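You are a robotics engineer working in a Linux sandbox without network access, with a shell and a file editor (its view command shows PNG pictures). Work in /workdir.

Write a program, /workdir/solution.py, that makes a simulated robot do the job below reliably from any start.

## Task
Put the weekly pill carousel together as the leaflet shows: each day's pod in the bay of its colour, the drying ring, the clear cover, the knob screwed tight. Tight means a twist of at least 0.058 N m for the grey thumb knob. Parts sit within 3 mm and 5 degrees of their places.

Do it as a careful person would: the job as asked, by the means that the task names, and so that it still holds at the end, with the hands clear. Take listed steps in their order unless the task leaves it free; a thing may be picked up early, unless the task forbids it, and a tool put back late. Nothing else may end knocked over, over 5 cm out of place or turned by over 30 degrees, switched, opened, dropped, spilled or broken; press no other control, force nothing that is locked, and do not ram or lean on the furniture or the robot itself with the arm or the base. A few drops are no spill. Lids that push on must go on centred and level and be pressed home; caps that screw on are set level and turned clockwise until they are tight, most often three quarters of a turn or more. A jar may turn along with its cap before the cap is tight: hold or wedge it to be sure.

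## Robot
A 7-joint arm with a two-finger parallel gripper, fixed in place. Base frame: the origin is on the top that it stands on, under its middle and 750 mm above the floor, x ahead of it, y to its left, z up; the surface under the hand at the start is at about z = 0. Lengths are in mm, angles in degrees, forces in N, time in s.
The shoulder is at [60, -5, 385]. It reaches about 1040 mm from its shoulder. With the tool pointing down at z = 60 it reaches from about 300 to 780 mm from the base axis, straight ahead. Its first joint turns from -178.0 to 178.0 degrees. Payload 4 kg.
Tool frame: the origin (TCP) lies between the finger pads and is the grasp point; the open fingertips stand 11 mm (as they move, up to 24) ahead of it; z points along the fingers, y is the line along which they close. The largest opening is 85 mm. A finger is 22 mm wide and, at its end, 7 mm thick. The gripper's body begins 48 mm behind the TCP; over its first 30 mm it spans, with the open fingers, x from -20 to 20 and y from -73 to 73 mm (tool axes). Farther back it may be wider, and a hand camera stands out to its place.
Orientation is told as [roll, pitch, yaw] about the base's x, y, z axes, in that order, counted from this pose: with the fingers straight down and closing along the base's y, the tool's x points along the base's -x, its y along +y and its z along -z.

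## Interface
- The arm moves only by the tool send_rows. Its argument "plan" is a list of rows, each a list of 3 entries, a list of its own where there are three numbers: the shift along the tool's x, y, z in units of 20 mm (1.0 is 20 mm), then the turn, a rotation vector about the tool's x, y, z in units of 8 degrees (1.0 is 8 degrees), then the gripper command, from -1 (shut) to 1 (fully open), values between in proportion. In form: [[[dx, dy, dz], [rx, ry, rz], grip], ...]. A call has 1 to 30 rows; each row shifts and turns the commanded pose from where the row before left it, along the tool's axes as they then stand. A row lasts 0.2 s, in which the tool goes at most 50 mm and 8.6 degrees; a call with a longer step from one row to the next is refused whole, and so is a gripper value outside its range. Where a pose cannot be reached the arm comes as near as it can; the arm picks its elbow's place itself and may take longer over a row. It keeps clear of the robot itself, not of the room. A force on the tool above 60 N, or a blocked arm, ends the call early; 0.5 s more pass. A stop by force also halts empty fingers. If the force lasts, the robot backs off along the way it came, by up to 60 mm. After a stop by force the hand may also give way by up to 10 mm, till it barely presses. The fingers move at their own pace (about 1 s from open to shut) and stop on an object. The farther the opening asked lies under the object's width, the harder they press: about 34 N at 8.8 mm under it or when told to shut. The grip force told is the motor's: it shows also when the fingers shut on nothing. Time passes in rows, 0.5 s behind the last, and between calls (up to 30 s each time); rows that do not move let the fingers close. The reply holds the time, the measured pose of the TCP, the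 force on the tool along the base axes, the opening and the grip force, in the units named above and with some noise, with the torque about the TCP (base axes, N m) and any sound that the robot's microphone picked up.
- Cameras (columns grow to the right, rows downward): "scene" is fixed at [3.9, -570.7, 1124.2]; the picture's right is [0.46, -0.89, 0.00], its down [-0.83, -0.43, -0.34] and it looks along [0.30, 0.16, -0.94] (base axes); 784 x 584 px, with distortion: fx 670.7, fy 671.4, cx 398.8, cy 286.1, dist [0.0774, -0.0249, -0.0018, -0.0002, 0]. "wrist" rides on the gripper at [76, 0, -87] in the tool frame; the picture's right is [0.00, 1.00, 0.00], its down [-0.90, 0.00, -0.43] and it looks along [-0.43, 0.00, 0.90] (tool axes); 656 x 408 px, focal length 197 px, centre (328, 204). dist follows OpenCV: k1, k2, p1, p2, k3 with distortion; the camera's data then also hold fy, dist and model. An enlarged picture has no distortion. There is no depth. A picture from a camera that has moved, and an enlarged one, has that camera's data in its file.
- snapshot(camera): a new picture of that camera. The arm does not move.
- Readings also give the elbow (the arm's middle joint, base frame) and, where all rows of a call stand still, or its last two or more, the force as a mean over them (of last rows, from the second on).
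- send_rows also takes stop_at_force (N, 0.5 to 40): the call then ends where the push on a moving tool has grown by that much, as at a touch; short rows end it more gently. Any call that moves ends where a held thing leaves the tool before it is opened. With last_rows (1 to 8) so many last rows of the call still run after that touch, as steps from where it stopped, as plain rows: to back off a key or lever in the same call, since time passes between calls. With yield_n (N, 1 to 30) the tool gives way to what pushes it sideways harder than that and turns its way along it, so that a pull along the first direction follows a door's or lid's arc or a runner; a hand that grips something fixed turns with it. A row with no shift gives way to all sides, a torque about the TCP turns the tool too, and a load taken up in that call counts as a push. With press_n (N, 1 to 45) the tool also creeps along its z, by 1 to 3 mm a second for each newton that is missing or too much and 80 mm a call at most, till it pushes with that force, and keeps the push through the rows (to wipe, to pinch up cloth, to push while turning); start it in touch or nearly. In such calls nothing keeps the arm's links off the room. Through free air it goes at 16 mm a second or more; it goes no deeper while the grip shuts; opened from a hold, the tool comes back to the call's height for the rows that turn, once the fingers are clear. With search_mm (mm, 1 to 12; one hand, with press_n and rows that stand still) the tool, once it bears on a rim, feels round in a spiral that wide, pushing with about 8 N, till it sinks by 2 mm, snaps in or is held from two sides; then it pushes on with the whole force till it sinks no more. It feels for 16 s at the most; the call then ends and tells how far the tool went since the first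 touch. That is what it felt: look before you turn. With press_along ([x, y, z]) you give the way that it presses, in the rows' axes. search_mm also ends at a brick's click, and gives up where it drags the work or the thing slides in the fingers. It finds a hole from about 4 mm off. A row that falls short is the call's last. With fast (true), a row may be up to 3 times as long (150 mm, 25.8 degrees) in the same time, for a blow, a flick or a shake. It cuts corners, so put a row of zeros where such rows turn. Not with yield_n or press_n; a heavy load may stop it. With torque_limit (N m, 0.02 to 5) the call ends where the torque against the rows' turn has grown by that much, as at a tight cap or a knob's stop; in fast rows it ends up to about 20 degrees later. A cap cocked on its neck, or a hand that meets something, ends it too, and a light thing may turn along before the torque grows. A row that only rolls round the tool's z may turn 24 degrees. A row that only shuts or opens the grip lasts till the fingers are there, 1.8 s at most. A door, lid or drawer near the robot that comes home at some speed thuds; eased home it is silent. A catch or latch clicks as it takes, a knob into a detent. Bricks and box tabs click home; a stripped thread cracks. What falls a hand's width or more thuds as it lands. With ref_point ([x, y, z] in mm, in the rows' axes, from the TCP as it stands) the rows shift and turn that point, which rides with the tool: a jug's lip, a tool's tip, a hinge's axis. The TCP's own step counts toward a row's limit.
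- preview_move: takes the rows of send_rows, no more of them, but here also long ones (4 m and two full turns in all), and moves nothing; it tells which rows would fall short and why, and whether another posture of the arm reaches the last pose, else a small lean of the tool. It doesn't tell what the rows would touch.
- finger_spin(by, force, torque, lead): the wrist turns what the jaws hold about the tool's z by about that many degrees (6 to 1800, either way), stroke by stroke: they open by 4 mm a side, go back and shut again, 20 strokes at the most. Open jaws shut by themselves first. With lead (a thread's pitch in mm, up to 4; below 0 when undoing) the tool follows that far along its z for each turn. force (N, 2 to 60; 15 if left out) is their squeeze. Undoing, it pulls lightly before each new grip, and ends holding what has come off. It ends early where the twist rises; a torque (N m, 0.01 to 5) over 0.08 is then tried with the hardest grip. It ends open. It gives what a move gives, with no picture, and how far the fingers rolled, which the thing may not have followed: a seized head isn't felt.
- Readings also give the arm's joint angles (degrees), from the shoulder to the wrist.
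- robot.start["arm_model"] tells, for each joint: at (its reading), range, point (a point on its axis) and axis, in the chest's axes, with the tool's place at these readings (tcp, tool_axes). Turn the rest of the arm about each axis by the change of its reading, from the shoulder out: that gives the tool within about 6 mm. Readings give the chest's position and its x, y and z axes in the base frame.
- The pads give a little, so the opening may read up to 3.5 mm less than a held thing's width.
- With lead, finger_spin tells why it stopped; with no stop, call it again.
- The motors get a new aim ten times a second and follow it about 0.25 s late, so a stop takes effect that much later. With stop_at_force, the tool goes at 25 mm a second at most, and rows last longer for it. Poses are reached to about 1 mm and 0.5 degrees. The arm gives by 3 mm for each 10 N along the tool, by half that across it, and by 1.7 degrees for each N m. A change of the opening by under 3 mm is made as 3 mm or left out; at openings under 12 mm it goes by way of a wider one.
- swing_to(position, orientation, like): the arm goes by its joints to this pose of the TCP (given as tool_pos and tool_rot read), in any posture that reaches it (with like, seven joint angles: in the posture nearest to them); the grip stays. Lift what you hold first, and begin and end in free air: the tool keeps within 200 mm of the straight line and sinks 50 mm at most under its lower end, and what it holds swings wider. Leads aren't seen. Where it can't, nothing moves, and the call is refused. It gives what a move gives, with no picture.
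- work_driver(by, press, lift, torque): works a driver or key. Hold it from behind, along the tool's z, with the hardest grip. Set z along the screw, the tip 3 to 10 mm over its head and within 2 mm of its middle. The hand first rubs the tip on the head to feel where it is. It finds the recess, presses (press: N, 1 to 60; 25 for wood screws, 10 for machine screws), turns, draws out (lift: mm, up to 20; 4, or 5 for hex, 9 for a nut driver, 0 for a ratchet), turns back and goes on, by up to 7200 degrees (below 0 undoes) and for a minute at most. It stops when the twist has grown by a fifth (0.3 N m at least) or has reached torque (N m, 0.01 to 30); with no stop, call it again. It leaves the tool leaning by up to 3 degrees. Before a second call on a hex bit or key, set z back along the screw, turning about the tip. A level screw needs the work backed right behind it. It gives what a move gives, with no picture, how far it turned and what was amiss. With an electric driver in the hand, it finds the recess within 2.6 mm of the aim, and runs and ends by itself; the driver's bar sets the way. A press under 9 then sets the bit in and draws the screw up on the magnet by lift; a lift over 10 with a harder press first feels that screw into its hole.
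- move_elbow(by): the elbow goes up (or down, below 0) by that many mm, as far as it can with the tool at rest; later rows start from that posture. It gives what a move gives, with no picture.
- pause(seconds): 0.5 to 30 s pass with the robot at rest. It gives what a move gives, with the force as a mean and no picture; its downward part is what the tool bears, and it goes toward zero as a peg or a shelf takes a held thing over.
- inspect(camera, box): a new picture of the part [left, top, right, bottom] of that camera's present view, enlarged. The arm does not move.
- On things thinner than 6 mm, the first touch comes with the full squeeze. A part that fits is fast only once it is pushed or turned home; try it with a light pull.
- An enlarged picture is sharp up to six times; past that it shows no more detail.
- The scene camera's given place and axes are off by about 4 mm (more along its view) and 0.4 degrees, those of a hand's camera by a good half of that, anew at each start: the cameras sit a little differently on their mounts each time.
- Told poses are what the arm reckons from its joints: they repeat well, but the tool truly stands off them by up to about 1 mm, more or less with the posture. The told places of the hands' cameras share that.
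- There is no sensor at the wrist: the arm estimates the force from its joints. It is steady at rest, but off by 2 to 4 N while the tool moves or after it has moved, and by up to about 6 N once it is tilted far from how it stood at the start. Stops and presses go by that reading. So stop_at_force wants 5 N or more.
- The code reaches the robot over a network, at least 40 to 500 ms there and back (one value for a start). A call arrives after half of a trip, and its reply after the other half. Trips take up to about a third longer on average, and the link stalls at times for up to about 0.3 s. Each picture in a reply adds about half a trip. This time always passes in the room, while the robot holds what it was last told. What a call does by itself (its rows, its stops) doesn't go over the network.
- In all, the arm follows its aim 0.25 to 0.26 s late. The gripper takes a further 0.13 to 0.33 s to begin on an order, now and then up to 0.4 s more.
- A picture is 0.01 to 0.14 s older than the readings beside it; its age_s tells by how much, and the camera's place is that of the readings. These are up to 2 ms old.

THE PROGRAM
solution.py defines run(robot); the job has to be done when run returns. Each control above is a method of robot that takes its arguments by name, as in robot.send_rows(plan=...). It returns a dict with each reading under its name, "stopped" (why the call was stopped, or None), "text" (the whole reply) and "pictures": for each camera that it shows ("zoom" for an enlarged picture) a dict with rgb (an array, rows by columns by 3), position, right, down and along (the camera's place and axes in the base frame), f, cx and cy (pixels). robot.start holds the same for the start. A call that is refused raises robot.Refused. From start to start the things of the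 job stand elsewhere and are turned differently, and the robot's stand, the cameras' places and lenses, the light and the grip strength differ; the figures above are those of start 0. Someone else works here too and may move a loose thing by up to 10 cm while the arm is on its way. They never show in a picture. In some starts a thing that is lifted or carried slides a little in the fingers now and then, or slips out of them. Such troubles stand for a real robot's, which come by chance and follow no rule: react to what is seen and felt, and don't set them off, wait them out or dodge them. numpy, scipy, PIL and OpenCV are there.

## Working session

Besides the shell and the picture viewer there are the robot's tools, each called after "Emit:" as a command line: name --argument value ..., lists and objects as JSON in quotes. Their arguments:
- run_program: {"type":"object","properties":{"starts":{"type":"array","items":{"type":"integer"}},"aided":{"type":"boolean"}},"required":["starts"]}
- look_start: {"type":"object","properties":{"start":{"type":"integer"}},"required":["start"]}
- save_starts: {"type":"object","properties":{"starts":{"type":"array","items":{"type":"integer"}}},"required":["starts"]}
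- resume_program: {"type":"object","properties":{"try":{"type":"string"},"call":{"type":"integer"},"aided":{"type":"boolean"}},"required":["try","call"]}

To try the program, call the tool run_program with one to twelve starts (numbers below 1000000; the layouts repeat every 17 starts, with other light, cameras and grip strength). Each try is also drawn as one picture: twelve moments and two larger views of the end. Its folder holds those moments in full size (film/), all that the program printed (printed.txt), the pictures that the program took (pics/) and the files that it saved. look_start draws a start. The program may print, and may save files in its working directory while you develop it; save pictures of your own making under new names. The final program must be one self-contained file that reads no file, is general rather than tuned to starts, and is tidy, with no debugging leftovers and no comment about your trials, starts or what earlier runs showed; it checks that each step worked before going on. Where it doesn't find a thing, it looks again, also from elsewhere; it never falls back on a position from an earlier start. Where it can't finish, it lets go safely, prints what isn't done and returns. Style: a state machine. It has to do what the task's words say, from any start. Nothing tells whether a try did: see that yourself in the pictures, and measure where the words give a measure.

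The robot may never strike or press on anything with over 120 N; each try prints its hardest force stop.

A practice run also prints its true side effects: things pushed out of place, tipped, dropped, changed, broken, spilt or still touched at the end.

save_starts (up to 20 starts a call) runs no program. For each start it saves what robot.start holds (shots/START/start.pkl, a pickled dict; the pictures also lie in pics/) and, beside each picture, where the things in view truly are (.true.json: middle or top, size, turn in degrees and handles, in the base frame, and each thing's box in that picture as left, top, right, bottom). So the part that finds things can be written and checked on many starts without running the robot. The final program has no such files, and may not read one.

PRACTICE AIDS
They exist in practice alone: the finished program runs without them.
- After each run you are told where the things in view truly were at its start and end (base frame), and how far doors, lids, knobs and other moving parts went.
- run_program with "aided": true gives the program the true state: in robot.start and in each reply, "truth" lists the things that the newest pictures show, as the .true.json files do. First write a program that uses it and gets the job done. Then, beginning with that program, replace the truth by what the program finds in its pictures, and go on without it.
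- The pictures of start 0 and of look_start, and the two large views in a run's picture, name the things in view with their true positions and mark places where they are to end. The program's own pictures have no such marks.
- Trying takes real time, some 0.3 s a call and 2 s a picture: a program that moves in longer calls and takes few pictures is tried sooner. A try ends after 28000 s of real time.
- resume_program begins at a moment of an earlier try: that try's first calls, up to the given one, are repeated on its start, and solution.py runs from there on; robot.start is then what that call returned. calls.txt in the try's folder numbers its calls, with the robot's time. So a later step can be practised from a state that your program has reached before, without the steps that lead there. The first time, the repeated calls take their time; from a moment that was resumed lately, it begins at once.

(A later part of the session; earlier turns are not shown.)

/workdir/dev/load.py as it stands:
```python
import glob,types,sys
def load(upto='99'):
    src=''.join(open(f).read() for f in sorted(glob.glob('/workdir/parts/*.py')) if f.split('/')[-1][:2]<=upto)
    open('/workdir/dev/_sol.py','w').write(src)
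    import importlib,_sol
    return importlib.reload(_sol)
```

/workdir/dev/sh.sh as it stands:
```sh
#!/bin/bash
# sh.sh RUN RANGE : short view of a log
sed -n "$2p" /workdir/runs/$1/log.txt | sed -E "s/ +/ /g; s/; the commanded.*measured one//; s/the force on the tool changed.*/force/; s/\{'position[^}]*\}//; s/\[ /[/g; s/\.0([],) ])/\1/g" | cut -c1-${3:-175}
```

View /workdir/v/a.png

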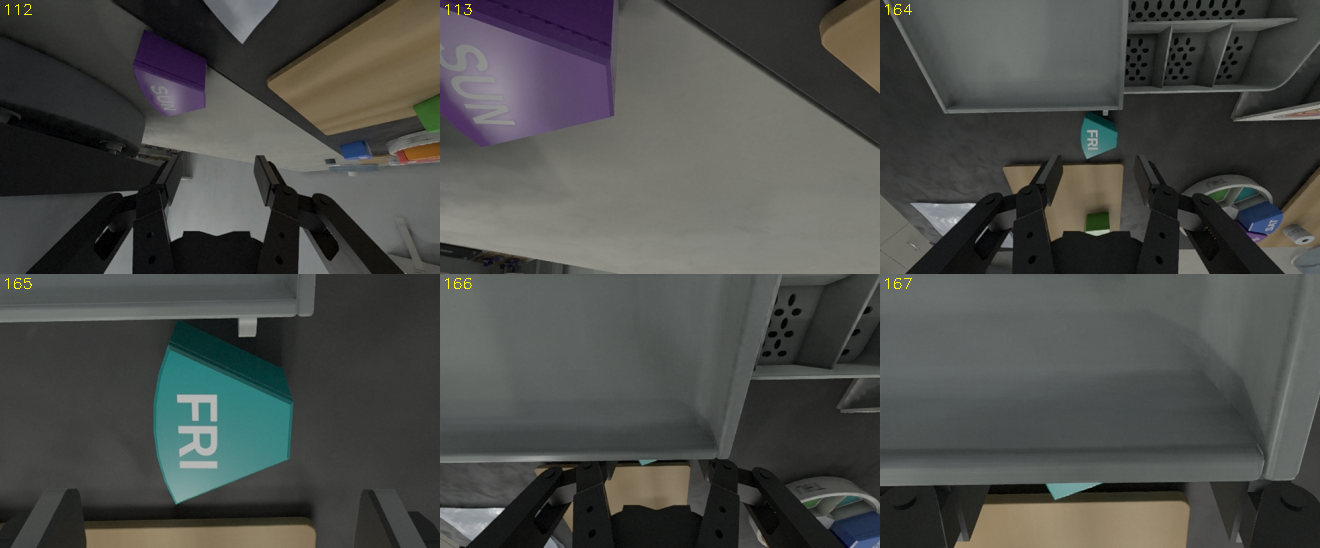

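```bash
cd /workdir; cat parts/30_solid.py parts/40_view.py parts/50_shapes.py
```

```text
# ----------------------------------------------------------------------------
# Solids and the robot's own shape
# ----------------------------------------------------------------------------

def rectangle(x0, x1, y0, y1):
    return np.array([[x0, y0], [x1, y0], [x1, y1], [x0, y1]], float)


def circle(radius, count=24):
    return radius * compass(np.arange(count) * 360 / count)[:, :2]


def at_height(outline, z):
    return np.column_stack([outline, np.full(len(outline), float(z))])


class Prism:
    """A convex, anticlockwise outline drawn out from z0 to z1 in its own frame.

    The margin is the distance that the robot is to keep from it.
    """

    def __init__(self, frame, outline, z0, z1, margin=0.0):
        edges = np.roll(outline, -1, 0) - outline
        self.normals = unit(edges[:, ::-1] * [1, -1])
        if len(outline) < 12:
            self.normals = np.vstack([self.normals, circle(1, 16)])
        self.offsets = (outline @ self.normals.T).max(0)
        self.to_local, self.z0, self.z1, self.margin = inverse(frame), z0, z1, margin
        corners = apply(frame, np.vstack([at_height(outline, z0), at_height(outline, z1)]))
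        self.low, self.high = corners.min(0), corners.max(0)

    def distance(self, points):
        p = apply(self.to_local, points)
        side = (p[..., :2] @ self.normals.T - self.offsets).max(-1)
        end = np.maximum(self.z0 - p[..., 2], p[..., 2] - self.z1)
        outside = np.hypot(np.maximum(side, 0), np.maximum(end, 0))
        return outside + np.minimum(np.maximum(side, end), 0) - self.margin

    def hides(self, eye, points):
        """Which of the points cannot be seen from the eye."""
        planes = np.vstack([at_height(self.normals, 0), Z, -Z])
        limits = np.r_[self.offsets, self.z1, -self.z0] + self.margin
        start = planes @ apply(self.to_local, eye) - limits
        rate = apply(self.to_local, points) @ planes.T - limits - start
        crossing = -start / np.where(np.abs(rate) < 1e-9, 1e-9, rate)
        enters = np.where(rate < 0, crossing, 0).max(-1)
        leaves = np.where(rate >= 0, crossing, 1).min(-1)
        return np.maximum(enters, 0) < np.minimum(leaves, 1)


def clearance(centres, radii, solids, enough=15.0):
    """Least gap between each set of balls (n x m x 3) and the solids, up to 'enough'."""
    least = np.full(centres.shape[:2], enough)
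    if len(centres) == 0:
        return np.zeros(0)
    low, high = centres.min(0) - radii[:, None], centres.max(0) + radii[:, None]
    for solid in solids:
        reach = enough + solid.margin
        close = ((low < solid.high + reach) & (high > solid.low - reach)).all(1)
        if close.any():
            least[:, close] = np.minimum(least[:, close], solid.distance(centres[:, close]) - radii[close])
    return least.min(1)


def carried(poses, balls):
    """Centres of balls (m x 4: centre and radius) that ride with each of the poses."""
    return balls[:, :3] @ poses[:, :3, :3].transpose(0, 2, 1) + poses[:, None, :3, 3]


FULL_OPENING = 85.0
PAD_HALF_WIDTH = 11.0

STAND = [
    Prism(pose(), rectangle(-88, 125, -130, 215), 62, 100, 4),
    Prism(pose(), circle(108), 0, 62, 4),
    Prism(shift([60, 0, 0]), circle(50), 100, 320, 12),
    Prism(shift([60, 0, 0]), circle(78), 320, 435, 12),
]
MAST = [
    Prism(shift([-50, 170, 0]), circle(42), 100, 900, 20),
    Prism(shift([-50, 170, 0]), circle(120), 680, 950, 20),
]


def fingertip(opening):
    """How far the fingertips stand ahead of the TCP; they swing on a link as they close."""
    return np.sqrt(57.15 ** 2 - (opening / 2 - 5.6) ** 2) - 32.85


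def hand_balls(opening):
    """The hand at that opening as balls in the tool frame."""
    finger = [(x, out, back, 1.0) for x in (-10, 0, 10) for out in (1, 6.5) for back in (1, 7, 14, 22, 30, 37)]
    finger += [(x, 10, back, 4.0) for x in (-3.5, 3.5) for back in (10, 16, 22, 28, 34)]
    finger += [(x, out, back, 6.5) for x in (-8, 0, 8) for out, back in ((8, 44), (17, 47), (26, 51))]
    face, tip = opening / 2, fingertip(opening)
    balls = [(x, face + out, tip - back, r) for x, out, back, r in finger]
    crank = np.array([55 + 0.09 * opening, -68 - 0.24 * opening])
    for share in (0.25, 0.5, 0.75, 1.0):
        outer = (1 - share) * np.array([face + 26, tip - 51]) + share * crank
        inner = (1 - share) * np.array([face + 8, tip - 44]) + share * np.array([13, -80])
        balls += [(x, *outer, 8.0) for x in (-7, 7)] + [(x, *inner, 8.0) for x in (-12, 0, 12)]
    balls += [(0, 20, -70, 21), (0, 36, -85, 19), (80, 10, -101, 21), (58, 26, -152, 28)]
    balls += [(x, -y, z, r) for x, y, z, r in balls]
    balls += [(0, 0, -68, 21), (-42, 0, -103, 27), (52, 0, -115, 14), (58, 0, -152, 28), (0, 0, -268, 54)]
    balls += [(0, 0, z, 43) for z in (-122, -155, -190, -225)]
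    return np.array(balls, float)


def hand_screens(tool, opening):
    """The parts of the hand that stand in its own camera's view."""
    face, tip = opening / 2, fingertip(opening)
    return [Prism(tool, rectangle(-12, 12, face - 0.3, face + 15), tip - 45, tip + 1),
            Prism(tool, rectangle(-12, 12, -face - 15, -face + 0.3), tip - 45, tip + 1),
            Prism(tool, rectangle(-21, 21, -77, 77), -200, tip - 39)]


def arm_balls(joints):
    """Centres and radii of balls round the upper arm and the forearm."""
    shoulder, elbow, wrist = (joints[:, [i]] for i in (Kinematics.SHOULDER, Kinematics.ELBOW, Kinematics.WRIST))
    upper = np.array([0.35, 0.5, 0.65, 0.82, 1.0])[:, None]
    fore = np.array([0.2, 0.36, 0.52, 0.68, 0.84, 1.0])[:, None]
    centres = np.concatenate([shoulder + upper * (elbow - shoulder), elbow + fore * (wrist - elbow)], 1)
    return centres, np.array([52, 50, 55, 66, 78, 66, 52, 45, 45, 54, 62.0])


# The workplace in the desk's frame: the origin lies under the middle of the
# organiser, x runs to the right along the back wall, y towards that wall.
DESK = rectangle(-477, 723, -763, 87)
MAT = rectangle(-477, 346, -480, 87)
ORGANISER = rectangle(-132, 132, -83.5, 83.5)
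ORGANISER_HEIGHT = 110.0
SHELF = rectangle(550, 730, -505, 90)
SHELF_TOP = 390.0


def leaflet(desk):
    side_view = np.array([[-146, 0], [90, 0], [90, 272], [25, 272]], float)
    return Prism(desk @ pose(np.column_stack([Y, Z, X])), side_view, 135, 600, 8)


def shelf(desk):
    return Prism(desk, SHELF, SHELF_TOP - 22, SHELF_TOP + 240, 15)


def furniture(desk):
    """All that stands on or round the desk and has to be left alone."""
    organiser = Prism(desk, ORGANISER, 0, ORGANISER_HEIGHT, 6)
    drawer_handles = Prism(desk, rectangle(-132, -30, -96, 0), 0, 95, 4)
    brackets = Prism(desk, rectangle(590, 730, -440, 30), 230, SHELF_TOP, 10)
    back_wall = Prism(desk, rectangle(-1500, 1500, 88, 400), -100, 2000, 20)
    side_wall = Prism(desk, rectangle(725, 1000, -2000, 400), -100, 2000, 12)
    return [organiser, drawer_handles, leaflet(desk), shelf(desk), brackets, back_wall, side_wall]


# ----------------------------------------------------------------------------
# Pictures
# ----------------------------------------------------------------------------

class View:
    """A picture with its camera. 'screens' are solids known to block the sight."""

    CHANNELS = np.array([[0.33, 0.33, 0.33], [0.7, -0.7, 0], [0.4, 0.4, -0.8]], np.float32)

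    def __init__(self, picture, mount=np.eye(4), screens=()):
        axes = np.column_stack([picture["right"], picture["down"], picture["along"]])
        self.told = pose(Rotation.from_matrix(axes).as_matrix(), picture["position"])
        self.frame = self.told @ mount
        self.focal = np.array([picture["f"], picture.get("fy", picture["f"])])
        self.centre = np.array([picture["cx"], picture["cy"]]) - 0.5
        self.distortion = picture.get("dist")
        self.screens = list(screens)
        self.rgb = np.ascontiguousarray(picture["rgb"], np.uint8)
        self.size = np.array(self.rgb.shape[1::-1])
        self.channels = cv2.GaussianBlur(np.sqrt(self.rgb.astype(np.float32) + 12) @ self.CHANNELS.T, (0, 0), 0.9)

    @property
    def eye(self):
        return self.frame[:3, 3]

    def project(self, points, frame=None):
        frame = self.frame if frame is None else frame
        local = (np.asarray(points, float) - frame[:3, 3]) @ frame[:3, :3]
        xy = local[..., :2] / np.maximum(local[..., 2:], 1e-3)
        if self.distortion is not None:
            k1, k2, p1, p2, k3 = self.distortion
            x, y = np.clip(xy[..., :1], -3, 3), np.clip(xy[..., 1:], -3, 3)
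            r = np.minimum(x * x + y * y, 2.5)
            xy = xy * (1 + r * (k1 + r * (k2 + r * k3))) + np.concatenate(
                [2 * p1 * x * y + p2 * (r + 2 * x * x), p1 * (r + 2 * y * y) + 2 * p2 * x * y], -1)
        return xy * self.focal + self.centre

    def scale(self, points):
        """Pixels per mm at the points."""
        return self.focal[0] / np.maximum((np.asarray(points) - self.eye) @ self.frame[:3, 2], 1.0)

    def sees(self, points, screens=()):
        pixels = self.project(points)
        seen = ((pixels > 3) & (pixels < self.size - 4)).all(-1)
        for solid in [*self.screens, *screens]:
            if seen.any():
                seen[seen] = ~solid.hides(self.eye, points[seen])
        return seen

    def sample(self, image, pixels):
        flat = np.clip(pixels, -9, 9999).astype(np.float32).reshape(len(pixels), -1, 2)
        values = cv2.remap(image, flat, None, cv2.INTER_LINEAR, borderMode=cv2.BORDER_REPLICATE)
        return values.reshape(pixels.shape[:-1] + image.shape[2:])

    def lines(self, points, tangents):
        """Pixels and unit normals of short edges in space."""
        pixels = self.project(points)
        return pixels, unit(self.project(points + 0.1 * tangents) - pixels)[..., ::-1] * [1, -1]

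    def nearest_edges(self, pixels, normals, reach):
        """Offset along each normal to the likeliest edge within reach (pixels), and its strength."""
        steps = np.arange(-np.ceil(reach) - 2, np.ceil(reach) + 2.1)
        sideways = np.array([-3, -1.5, 0, 1.5, 3])[:, None] * (normals[:, None, None, ::-1] * [1, -1])
        across = pixels[:, None] + steps[:, None] * normals[:, None]
        profile = self.sample(self.channels, across[:, :, None] + sideways).mean(2)
        slope = np.linalg.norm(profile[:, 2:] - profile[:, :-2], axis=2) / 2
        before, here, after = slope[:, :-2], slope[:, 1:-1], slope[:, 2:]
        steps = steps[2:-2]
        merit = np.sqrt(here) * np.exp(-0.5 * (steps / reach) ** 2) * ((here >= before) & (here >= after))
        best = np.arange(len(pixels)), merit.argmax(1)
        bend = np.minimum(before[best] - 2 * here[best] + after[best], -1e-6)
        offset = steps[best[1]] + np.clip(0.5 * (before[best] - after[best]) / bend, -1, 1)
        return offset, np.where(merit[best] > 0, here[best], 0)


# ----------------------------------------------------------------------------
# The carousel's parts; each frame lies in the middle of the underside, z up
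# ----------------------------------------------------------------------------

def dotted(corners, spacing, closed=True):
    """Points along a polygon, clear of its corners, and the direction at each."""
    corners = np.asarray(corners, float)
    points, tangents = [], []
    for a, b in list(zip(corners, np.roll(corners, -1, 0)))[:None if closed else -1]:
        count = max(1, round(np.linalg.norm(b - a) / spacing))
        points.append(a + (np.arange(count)[:, None] + 0.5) / count * (b - a))
        tangents.append(np.tile(unit(b - a), (count, 1)))
    return np.vstack(points), np.vstack(tangents)


def joined(edge_sets):
    return tuple(np.concatenate(column) for column in zip(*edge_sets))


class Body:
    """An upright convex piece with bevelled ends, perhaps with a bore and with seams round it.

    bevels: the size of the lower one, and the height and the width of the upper one.
    """

    def __init__(self, outline, z0, z1, bevels=(0.0, 0.0, 0.0), bore=0.0, seams=()):
        self.outline, self.z0, self.z1, self.bore = outline, z0, z1, bore
        self.middle = (z0 + z1) / 2 * Z
        points, self.tangents = dotted(at_height(outline, 0), 3.5)
        normals = np.cross(self.tangents, Z)
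        under, over, inset = bevels
        levels = [(under, z0), (0, z0 + under), *((0, z) for z in seams), (0, z1 - over), (inset, z1)]
        slopes = [(0, -1), (1, -1), *[(1, 0)] * (len(seams) + 1), (1, 1), (0, 1)]
        self.rings = np.stack([points - inset * normals + z * Z for inset, z in levels])
        self.faces = np.stack([out * normals + up * Z for out, up in slopes])
        self.sides = (np.roll(outline, -1, 0) - outline)[:, ::-1] * [1, -1]
        self.mouth = dotted(at_height(circle(bore, 32), 0), 9)

    def edges(self, eye, creases=True):
        """Points and directions of the contour, the creases and the bore's mouth as seen from the eye."""
        sight = eye - self.rings
        below, above = (self.faces[:-1] * sight).sum(2) > 0, (self.faces[1:] * sight).sum(2) > 0
        shown = below != above
        first = 0 if eye[2] < self.z0 else 2
        shown[first:] |= below[first:] & above[first:] & creases
        found = [(self.rings[shown], self.tangents[shown.nonzero()[1]])]
        facing = (self.sides * (eye[:2] - self.outline)).sum(1) > 0
        for corner in self.outline[facing != np.roll(facing, 1)]:
            length = (self.z1 - self.z0) * np.linalg.norm(unit(eye - [*corner, self.z1])[:2])
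            heights = np.linspace(self.z0, self.z1, int(length / 2.5) + 1)[1:-1, None]
            found.append((np.r_[corner, 0] + heights * Z, np.tile(Z, (len(heights), 1))))
        end = self.z1 if eye[2] > self.z1 else self.z0
        if self.bore and abs(unit(eye - end * Z)[2]) > 0.25:
            found.append((self.mouth[0] + end * Z, self.mouth[1]))
        return joined(found)

    def solid(self, frame, margin=0.0):
        coarse = self.outline[::max(1, len(self.outline) // 24)]
        return Prism(frame, coarse, self.z0, self.z1, margin)


@dataclass(eq=False)
class Mark:
    """What tells one end of a part from the other: edges within reach (mm) of a line on that end."""

    line: tuple
    reach: float
    on_top: bool


@dataclass(eq=False)
class Shape:
    """A kind of part.

    grips: (direction of closing, centre x, centre y, width); the first suits assembly.
    floors: how low the fingers may reach, above the underside.
    hover: the height over its place at which it is lined up.
    guided: the height over its place from which it slides home by itself.
    """

    bodies: list
    grips: list = ()
    floors: tuple = ()
    hover: float = 0.0
    guided: float = 0.0
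    mark: Mark = None
    round: bool = True

    def __post_init__(self):
        self.handle = self.bodies[-1]
        self.height, self.middle = self.handle.z1, self.handle.middle
        self.radius = np.linalg.norm(self.handle.outline, axis=1).max()
        self.flip = pose(turn(X, 180.0), 2 * self.middle)
        self.corners = np.vstack([at_height(body.outline[::max(1, len(body.outline) // 12)], z)
                                  for body in self.bodies for z in (body.z0, body.z1)])

    def edges(self, eye, creases=True):
        return joined(body.edges(eye, creases and body is self.handle) for body in self.bodies)

    def solids(self, frame, margin=0.0):
        return [body.solid(frame, margin) for body in self.bodies]


class Contour:
    """A body or a shape without its creases, which are easily mistaken for each other."""

    def __init__(self, shape):
        self.shape, self.middle = shape, shape.middle

    def edges(self, eye):
        return self.shape.edges(eye, creases=False)


POD_OUTLINE = np.array([[-23, -10.6], [16.7, -29.7], [21.5, -15.2], [23, 0], [21.5, 15.2], [16.7, 29.7], [-23, 10.6]])
POD_GRIPS = [(0, 0, 0, 46.0), (90, 16.7, 0, 59.4)] + [
    (way * angle, x, way * y, width) for way in (1, -1)
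    for angle, x, y, width in ((64.3, 5.1, 5.6, 53.5), (45.4, -3.1, 9.6, 56.6), (34, -3.1, 9.6, 55.5), (9, 0, 0, 47.5))]

LETTERS = Mark(dotted([[9, -12, 0], [9, 12, 0]], 1, closed=False), 5.0, True)
CHAMFER = Mark(dotted(at_height(circle(7.7), 0), 9), 0.7, False)
THREAD = Mark(dotted(at_height(circle(3.4), 0), 9), 1.0, False)

POD = Shape([Body(POD_OUTLINE, 0, 34, (1.8, 1.15, 1.15), seams=(29.1,))], POD_GRIPS, (21, 15), 44, 6, LETTERS, False)
RING = Shape([Body(circle(16.05, 48), 0, 23, (1.0, 1.0, 1.0), 6.1)], [(0, 0, 0, 32.0)], (11, 6), 65, 22, CHAMFER)
HUB = Body(circle(16.05, 48), 29, 45, (0.0, 1.0, 1.0), 5.6)
COVER = Shape([Body(circle(80, 96), 0, 29, (0.0, 1.0, 1.0)), HUB], [(0, 0, 0, 32.0)], (31.5,), 36, 0)
KNOB = Shape([Body(circle(14.9, 48), 0, 17.4, (0.0, 0.0, 0.45))], [(0, 0, 0, 30.0)], (4,), 19, 0, THREAD)
COVERED_BASE = Shape([Body(circle(80, 96), 0, 55, (0.0, 1.0, 1.0)), Body(HUB.outline, 55, 71, (0.0, 1.0, 1.0), HUB.bore)])


class Base:
    """The carousel's base with the pods that are in; its x axis runs through the middle of Monday's bay."""

    RADIUS, RIM_INSIDE, RIM_TOP = 80.0, 74.9, 26.0
    FLOOR, HUB_TOP, POST_TOP, STUD_TOP = 14.0, 25.0, 70.0, 80.0
    BAY_RADIUS, BAY_STEP = 50.0, -360 / 7
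    middle, radius = 20 * Z, RADIUS

    def __init__(self):
        self.wall = Body(circle(self.RADIUS + 0.05, 72), 0, self.RIM_TOP)
        self.post = Body(circle(5, 24), self.HUB_TOP, self.POST_TOP)
        self.stud = Body(circle(3, 24), self.POST_TOP, self.STUD_TOP)
        self.lip = dotted(at_height(circle(self.RIM_INSIDE, 72), self.RIM_TOP), 9)
        arc = 70.9 * compass(np.linspace(-22.2, 22.2, 7))[:, :2]
        self.patch = at_height(np.vstack([[29.2, -9.3], arc, [29.2, 9.3]]), self.FLOOR + 0.15)
        self.patch_edges = dotted(self.patch, 6)
        self.pod_top = dotted(at_height(POD_OUTLINE * 0.98, POD.height - 0.5), 8)
        self.pods = {}

    def bay(self, day):
        return pose(turn(Z, day * self.BAY_STEP))

    def edges(self, eye):
        """The wall's contour, the rim's lip, the empty bays' colour patches and the tops of the pods."""
        found = [self.wall.edges(eye), self.lip]
        points, tangents = self.patch_edges
        for day in set(range(7)) - set(self.pods):
            R = self.bay(day)[:3, :3]
            sight = eye @ R - points
            x, y, _ = (points + sight * (self.RIM_TOP - self.FLOOR) / sight[:, 2:]).T
            shown = (x > 26) & (np.hypot(x, y) < 73) & (x * np.sin(np.pi / 7) - abs(y) * np.cos(np.pi / 7) > 2.5)
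            found.append((points[shown] @ R.T, tangents[shown] @ R.T))
        points, tangents = joined(found)
        for frame in self.pods.values():
            shown = ~POD.handle.solid(frame, 0.7).hides(eye, points)
            points, tangents = points[shown], tangents[shown]
        tops = [(apply(frame, self.pod_top[0]), self.pod_top[1] @ frame[:3, :3].T) for frame in self.pods.values()]
        return joined([(points, tangents)] + tops)

    def solids(self, frame, margin=0.0):
        return [body.solid(frame, margin) for body in (self.wall, self.post, self.stud)]


# ----------------------------------------------------------------------------
# Fitting shapes to pictures
# ----------------------------------------------------------------------------

EDGE_STRENGTH = 0.035


@dataclass
class Match:
    """Edges of a shape paired with edges in one picture."""

    view: View
    points: np.ndarray
    normals: np.ndarray
    targets: np.ndarray
    strength: np.ndarray
    scale: float

    @classmethod
    def find(cls, shape, frame, view, reach):
        points, tangents = shape.edges(apply(inverse(frame), view.eye))
        seen = view.sees(apply(frame, points))
        if seen.sum() < 6:
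            return None
        pixels, normals = view.lines(apply(frame, points[seen]), tangents[seen] @ frame[:3, :3].T)
        scale = np.median(view.scale(apply(frame, points[seen])))
        offsets, strength = view.nearest_edges(pixels, normals, np.clip(reach * scale, 2, 60))
        return cls(view, points[seen], normals, pixels + offsets[:, None] * normals, strength, scale)

    def misses(self, frame, camera=None):
        """How far, in mm, each edge lies from its partner."""
        pixels = self.view.project(apply(frame, self.points), camera)
        return ((self.targets - pixels) * self.normals).sum(1) / self.scale

    def trust(self):
        return np.clip(self.strength / EDGE_STRENGTH - 0.7, 0, 1)


def robust_step(misses, trust, tolerance, restraint, size):
    """One linearised step that makes misses(step) small, outliers aside, and restraint(step) too."""
    steps = np.vstack([np.zeros(size), 0.01 * np.eye(size)])
    values = np.array([np.r_[misses(s), restraint(s)] for s in steps])
    now, J = values[0], (values[1:] - values[0]).T / 0.01
    step, weights, n = np.zeros(size), np.ones(len(now)), len(trust)
    for width in (2 * tolerance, tolerance, tolerance):
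        weights[:n] = trust / (1 + ((now + J @ step)[:n] / width) ** 2) ** 2 / (2 * tolerance) ** 2
        step = -np.linalg.solve(J.T @ (J * weights[:, None]) + 1e-4 * np.eye(size), J.T @ (now * weights))
    return step


def fit(shape, guess, views, slack=(20, 20, 20, 20, 20, 20), reaches=(4, 3, 2, 1.2, 0.8, 0.8), restraint=None):
    """Pose of the shape near the guess, and the share of its edges that the pictures bear out.

    slack: how far it may well be from the guess along and about its own axes.
    restraint: further terms, a function of the pose, that should be about 1 or less.
    """
    to_middle, from_middle = shift(shape.middle), shift(-shape.middle)
    anchor, frame = inverse(guess @ to_middle), guess

    def moved(step):
        return frame @ to_middle @ nudge(step) @ from_middle

    def held_back(step):
        off = anchor @ moved(step) @ to_middle
        terms = np.r_[off[:3, 3], np.degrees(cv2.Rodrigues(off[:3, :3])[0].ravel())] / slack
        return terms if restraint is None else np.r_[terms, restraint(moved(step))]

    for reach in reaches:
        matches = [m for m in (Match.find(shape, frame, view, reach) for view in views) if m]
        if not matches:
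            return guess, 0.0
        frame = moved(robust_step(lambda step: np.concatenate([m.misses(moved(step)) for m in matches]),
                                  np.concatenate([m.trust() for m in matches]), reach / 2.5, held_back, 6))
    return frame, support(shape, frame, views)


def settle(shape, guesses, views, restraint=None):
    """The best fit from any of the guesses, shaken about so that each crease finds its own line."""
    def fitted(start, reaches):
        frame, share = fit(shape, start, views, reaches=reaches, restraint=restraint)
        return frame, (share + support(Contour(shape), frame, views)) / 2

    rough = [fit(Contour(shape), guess, views, (9, 9, 9, 5, 5, 9), (3, 2.5, 1.5), restraint)[0] for guess in guesses]
    best = best_of(fitted(start, (1.5, 1.0, 0.7, 0.7)) for start in distinct(rough, 0.5, 1.0))
    for _ in range(3):
        pivot = pose(views[0].frame[:3, :3], apply(best[0], shape.middle))
        other = best_of(fitted(pivot @ nudge(step) @ inverse(pivot) @ best[0], (1.0, 0.7, 0.7))
                        for step in 2.5 * np.vstack([np.eye(6)[2:5], -np.eye(6)[2:5]]))
        if other[1] < best[1] + 0.005:
            break
        best = other
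    return best


def best_of(entries):
    return max(entries, key=lambda entry: entry[1])


def confirmed(shape, frame, views, tolerance):
    """For each visible edge point of the shape, whether the pictures have an edge there."""
    matches = [m for m in (Match.find(shape, frame, view, 2 * tolerance) for view in views) if m]
    hits = [(abs(m.misses(frame)) < max(tolerance, 0.8 / m.scale)) & (m.strength > EDGE_STRENGTH) for m in matches]
    return np.concatenate([np.zeros(0, bool)] + hits)


def support(shape, frame, views, tolerance=0.45):
    hits = confirmed(shape, frame, views, tolerance)
    return hits.sum() / max(len(hits), 25)


def calibrate(base, sightings):
    """The base's pose and the wrist camera's offset on its mount, from (view, apparent pose) pairs."""
    matches = [Match.find(base, frame, view, 1.0) for view, frame in sightings]
    trust = np.concatenate([m.trust() for m in matches])
    offset, frame = np.zeros(6), sightings[0][1]

    def misses(step):
        return np.concatenate([m.misses(frame @ nudge(step[6:]), m.view.told @ nudge(offset + step[:6]))
                               for m in matches])

    def held_back(step):
        T = frame @ nudge(step[6:])
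        return np.r_[(offset + step[:6]) / [3, 3, 3, 0.25, 0.25, 0.25], T[2, 3] / 0.3, T[:2, 2] / 0.001]

    for tolerance in (5, 2, 1, 0.6, 0.6):
        step = robust_step(misses, trust, tolerance, held_back, 12)
        offset, frame = offset + step[:6], frame @ nudge(step[6:])
    return frame, nudge(offset)


def edge_maps(image, count=12):
    """For each of 'count' directions, how surely an edge runs across it at each pixel (0 to 1)."""
    image = image.reshape(*image.shape[:2], -1)
    gx, gy = (cv2.Sobel(image, cv2.CV_32F, *d, scale=0.125).reshape(image.shape) for d in ((1, 0), (0, 1)))
    xx, yy, xy = (gx * gx).sum(2), (gy * gy).sum(2), (gx * gy).sum(2)
    power = xx + yy + 1e-9
    sureness = power / (power + (1.3 * EDGE_STRENGTH) ** 2)
    return np.stack([sureness * ((c * c * xx + 2 * c * s * xy + s * s * yy) / power) ** 4
                     for c, s, _ in compass(np.arange(count) * 180 / count).astype(np.float32)])


def likely_poses(shape, view, image, centre, rotations, leeway, count):
    """The best few poses of a shape, its middle within leeway (mm) of the centre, by trying them all."""
    shrink = min(1.0, 0.9 / view.scale(centre))
    small = cv2.resize(image, None, fx=shrink, fy=shrink, interpolation=cv2.INTER_AREA)
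    span = int(leeway * shrink * view.scale(centre)) + 1
    maps = np.pad(edge_maps(cv2.GaussianBlur(small, (0, 0), 0.7)), ((0, 0), (span, span), (span, span)))
    windows = np.lib.stride_tricks.sliding_window_view(maps, (2 * span + 1,) * 2, axis=(1, 2))
    ranked = []
    for R in rotations:
        frame = pose(R, centre - R @ shape.middle)
        points, tangents = shape.edges((view.eye - frame[:3, 3]) @ R)
        pixels, normals = view.lines(apply(frame, points), tangents @ R.T)
        u, v = np.clip(np.rint((pixels + 0.5) * shrink - 0.5), 0, np.array(small.shape[1::-1]) - 1).astype(int).T
        score = windows[np.rint(heading(normals) * len(maps) / 180).astype(int) % len(maps), v, u].mean(0)
        row, column = np.unravel_index(score.argmax(), score.shape)
        across = np.array([column - span, row - span, 0]) / shrink / view.scale(centre)
        ranked.append((score.max(), shift(view.frame[:3, :3] @ across) @ frame))
    return [frame for _, frame in sorted(ranked, key=lambda entry: -entry[0])[:count]]
```

```bash
cd /workdir; grep -n "the cover" runs/020_start102/log.txt | grep "\[.*cpu" | head -40; n=$(grep -n "approach the cover" runs/020_start102/log.txt | head -1 | cut -d: -f1); dev/sh.sh 020_start102 "$n,$((n+50))" 200
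```

```text
233:[464s cpu75 #384] measure the cover w85.2 f0.1
237:[473s cpu77 #391] approach the cover w85.2 f0.0
240:[481s cpu78 #395] grasp the cover w54.5 f0.0
243:[489s cpu78 #400] carry the cover w31.5 f17.8
245:[495s cpu79 #404] line_up the cover w30.5 f18.1
248:[495s cpu80 #407] recover_base the cover w30.5 f18.1
253:[507s cpu84 #417] carry the cover w30.5 f17.9
255:[507s cpu85 #419] put_back the cover w30.5 f17.9
257:[523s cpu85 #422] measure the cover w38.0 f0.0
258:[524s cpu85 #423] find_again the cover w84.8 f0.1
267:[526s cpu97 #433] measure the cover w84.8 f0.2
271:[547s cpu100 #440] approach the cover w84.8 f0.1
274:[552s cpu101 #444] grasp the cover w54.0 f0.1
277:[560s cpu101 #449] carry the cover w31.2 f17.4
281:[563s cpu102 #452] lost the cover w27.2 f0.1
282:[565s cpu102 #453] measure the cover w27.2 f0.0
283:[567s cpu102 #454] find_again the cover w85.2 f0.1
290:[569s cpu112 #462] measure the cover w85.2 f0.0
295:[588s cpu116 #470] approach the cover w85.2 f0.1
298:[594s cpu117 #474] grasp the cover w54.5 f0.2
301:[602s cpu117 #479] carry the cover w31.5 f17.9
303:[608s cpu118 #483] line_up the cover w31.2 f17.9
308:[611s cpu121 #490] insert the cover w31.2 f17.8
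310:[619s cpu121 #493] check the cover w37.5 f0.0
314:[626s cpu123 #502] next_part the cover w85.2 f0.1
[473s cpu77 #391] approach the cover w85.2 f0.0
 confirm True q0.85/1 pic227
 hold w32 asmTrue tilt30 open54 cost39 q[-66. 65. -0. 58. 10. 28. -16.]
[481s cpu78 #395] grasp the cover w54.5 f0.0
 #396 send_rows {'stop_at_force': 8.0} pos[374.2, -744.4, 66.6] F[0.6, 1.3, 0.5] M[0.05, 0.19, 0.08] w54.5 STOP None
 confirm True q0.89/1 pic229
[489s cpu78 #400] carry the cover w31.5 f17.8
 in_hand True c[377.1 -753.3 79.4] yaw1 tilt0.2 ERR[0.1 0.7 -1.6] tyaw114 ttilt0 hold[-2.2 8.5 59.6] 29.4 q0.81/2 pic231
[495s cpu79 #404] line_up the cover w30.5 f18.1
 in_hand True c[400.5 -390.8 103.7] yaw30 tilt12.6 ERR[0.5 0.2 -1.3] tyaw135 ttilt12 hold[-2.2 7.6 59.8] 17.6 q0.79/2 pic233
 base None q0.52/2 pic234 true[392, -314]-89.0
[495s cpu80 #407] recover_base the cover w30.5 f18.1
 base None q0.46/2 pic236 true[392, -311]-89.0
 base None q0.52/2 pic238 true[392, -311]-89.0
 base None q0.55/2 pic240 true[392, -311]-89.0
 base (array([393.1, -312.2, 0.2]), -88.8) q0.70/2 pic241 true[392, -311]-89.0
[507s cpu84 #417] carry the cover w30.5 f17.9
 in_hand False c[143.3 -245. 223.5] yaw-17 tilt17.8 ERR[0.3 17. 1.5] tyaw88 ttilt28 hold[-2.2 7.6 59.8] 17.6 q0.47/2 pic243
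[507s cpu85 #419] put_back the cover w30.5 f17.9
 #420 send_rows {'stop_at_force': 8.0} pos[143.3, -249.5, 85.9] F[-0.3, 0.5, 3.6] M[0.18, 0.07, 0.27] w30.5 STOP None
[523s cpu85 #422] measure the cover w38 f0.0
[524s cpu85 #423] find_again the cover w84.8 f0.1
 examine [149.4 -264. 25. ] -> the cover c[150.7 -272.6 25.8] yaw-6 tilt3 ERR[0.7 -0.6 -1.2] tyaw91 ttilt3 0.86 q0.86/5 pic245
 examine [407.4 -308.1 25. ] -> None 0.00 q0.72/13 pic246
 examine [457.4 -328.1 25. ] -> None 0.00 q0.61/13 pic247
 examine [417.4 -264.1 25. ] -> None 0.00 q0.61/13 pic248
 examine [341.4 -314.1 25. ] -> None 0.00 q0.65/13 pic249
 examine [357.4 -308.1 25. ] -> None 0.00 q0.64/13 pic250
 examine [465.4 -278.1 25. ] -> None 0.00 q0.61/13 pic251
 examine [423.4 -360.1 25. ] -> None 0.00 q0.68/13 pic252
[526s cpu97 #433] measure the cover w84.8 f0.2
 examine [150. -272.8 40.3] -> the cover c[150.8 -272. 26.1] yaw-0 tilt3.9 ERR[0.8 0. -0.9] tyaw91 ttilt3 0.95 q0.95/4 pic254
 examine [150. -272.6 40.6] -> the cover c[150.5 -272. 26.7] yaw2 tilt3.3 ERR[0.5 -0. -0.3] tyaw91 ttilt3 0.97 q0.97/4 pic256
 measure True c[150.5 -272.2 26.6] yaw-5 tilt3.2 ERR[0.5 -0.2 -0.4] tyaw91 ttilt3 q0.94/1 pic256
[547s cpu100 #440] approach the cover w84.8 f0.1
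 confirm True q0.96/1 pic258
 hold w32 asmTrue tilt15 open54 cost25 q[-79. 41. 2. 119. -12. 38. -3.]
[552s cpu101 #444] grasp the cover w54 f0.1
 #445 send_rows {'stop_at_force': 8.0} pos[148.7, -277.4, 61] F[2, 0.7, 0] M[0.04, 0.19, 0.26] w54 STOP None
 confirm True q0.95/1 pic260
[560s cpu101 #449] carry the cover w31.2 f17.4
 in_hand True c[150.7 -271.3 76.3] yaw-5 tilt3.3 ERR[0.7 0.7 -0.7] tyaw91 ttilt3 hold[-0.2 -4.8 58. ] 14.7 q0.73/2 pic262
 #452 swing_to  pos[173.2, -350.3, 178.4] F[2.2, -0.1, 0.1] M[0.22, 0.29, 0.14] w27.2 STOP the held thing left the tool
 TRAVEL FAILED to [396.4 -315.8 134. ] [-43.5 49.6 -0. 86. -0.2 59.2 -0.1]
[563s cpu102 #452] lost the cover w27.2 f0.1
[565s cpu102 #453] measure the cover w27.2 f0.0
[567s cpu102 #454] find_again the cover w85.2 f0.1
 examine [173.4 -342. 25. ] -> the cover c[174. -347.1 22.1] yaw0 tilt0.6 ERR[0. -0.1 0.1] tyaw98 ttilt0 0.91 q0.93/5 pic264
 examine [407.4 -304.1 25. ] -> the cover c[376.4 -332. 66.3] yaw6 tilt31.2 ERR[202.4 15. 44.3] tyaw98 ttilt0 0.64 q0.73/13 pic265
 examine [459.4 -326.1 25. ] -> None 0.00 q0.64/13 pic266
 examine [463.4 -276.1 25. ] -> None 0.00 q0.60/13 pic267
```

```bash
cd /workdir/dev; cat ed.py mk.py; ls; cat ../parts/10_geom.py | sed -n 1,96p
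```

```text
def sub(f,*pairs):
    f='/workdir/'+f;s=open(f).read()
    for a,b in pairs:
        assert a in s,(f,a)
        s=s.replace(a,b)
    open(f,'w').write(s)
def span(f,a,b,new):
    f='/workdir/'+f;s=open(f).read();i=s.index(a);j=s.index(b,i+1) if b else len(s)
    open(f,'w').write(s[:i]+new+s[j:])
from load import load
from common import *
import time
S=load()
def mk(run,k=-1):
    st=state(run,k);s=int(run.split('start')[1])
    w=S.Workplace(S.Kinematics(start(s%17)));w.set_desk(st['desk']);w.base_frame=st['base'];w.wood,w.clutter,w.weight=st['maps'];w.base.pods=st['pods']
    for p,(f,ft) in zip(w.parts,st['parts']): p.frame,p.fitted=f,ft
    return w,st
def lie(p,up,xy,yaw,z=0):
    sh=p.shape;up=S.unit(up);d=((sh.middle-sh.corners)@up).max()
    p.frame=S.pose(S.turn(S.Z,yaw)@S.align(up,S.Z),[*xy,d+z])@S.shift(-sh.middle)
Q0=np.array([10,30,0,90,0,60,0.])
_sol.py
build.py
common.py
ed.py
exp_base.py
lg.py
lib0.py
lint.py
load.py
measure.py
mk.py
pv.py
res.py
sh.sh
t1.py
t10.py
t11.py
t12.py
t13.py
t14.py
t15.py
t2.py
t3.py
t4.py
t5.py
t6.py
t7.py
t8.py
t9.py
t_kin.py
x_cock.py
x_flip.py
x_log.py
x_res.py
x_survey.py
import itertools
from collections import Counter
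from dataclasses import dataclass

import cv2
import numpy as np
from scipy.sparse.csgraph import dijkstra
from scipy.spatial.transform import Rotation

# ----------------------------------------------------------------------------
# Poses: 4 x 4 matrices, lengths in mm, angles in degrees
# ----------------------------------------------------------------------------

X, Y, Z = np.eye(3)
FINGERS_DOWN = np.diag([-1.0, 1.0, -1.0])


def unit(v):
    v = np.asarray(v, float)
    return v / np.maximum(np.linalg.norm(v, axis=-1, keepdims=True), 1e-12)


def turn(axis, degrees):
    """Rotation matrix (or a stack of them) about a unit axis."""
    a = np.radians(degrees)[..., None, None]
    k = np.cross(np.eye(3), axis)
    return np.eye(3) + np.sin(a) * k + (1 - np.cos(a)) * (k @ k)


def pose(rotation=np.eye(3), position=(0, 0, 0)):
    rotation, position = np.asarray(rotation, float), np.asarray(position, float)
    T = np.zeros(np.broadcast_shapes(rotation.shape[:-2], position.shape[:-1]) + (4, 4))
    T[..., :3, :3], T[..., :3, 3], T[..., 3, 3] = rotation, position, 1
    return T


def shift(v):
    return pose(position=v)


def inverse(T):
    return np.linalg.inv(T)


def apply(T, points):
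    return np.asarray(points, float) @ T[:3, :3].T + T[:3, 3]


def nudge(step):
    """Pose from a shift (mm) and a rotation vector (degrees)."""
    return pose(cv2.Rodrigues(np.radians(step[3:6]))[0], step[:3])


def rotation_vector(R):
    return Rotation.from_matrix(R).as_rotvec(degrees=True)


def angle_between(a, b):
    return np.degrees(np.arccos(np.clip(np.sum(unit(a) * unit(b), axis=-1), -1, 1)))


def heading(v):
    return np.degrees(np.arctan2(v[..., 1], v[..., 0]))


def compass(degrees):
    a = np.radians(degrees)
    return np.stack([np.cos(a), np.sin(a), 0 * a], axis=-1)


def align(a, b):
    """Smallest rotation that takes direction a to direction b."""
    axis = np.cross(a, b)
    if np.linalg.norm(axis) < 1e-9:
        axis = np.cross(a, [0.6, 0.64, 0.48])
    return turn(unit(axis), angle_between(a, b))


def gap(A, B):
    """Distance and angle between two poses."""
    return (np.linalg.norm(A[:3, 3] - B[:3, 3]),
            np.linalg.norm(rotation_vector(A[:3, :3].T @ B[:3, :3])))


def near(A, B, distance, angle):
    return bool(np.all(np.less(gap(A, B), (distance, angle))))


def distinct(frames, distance=15.0, angle=2.0):
    kept = []
    for frame in frames:
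        if not any(near(frame, other, distance, angle) for other in kept):
            kept.append(frame)
    return kept
```

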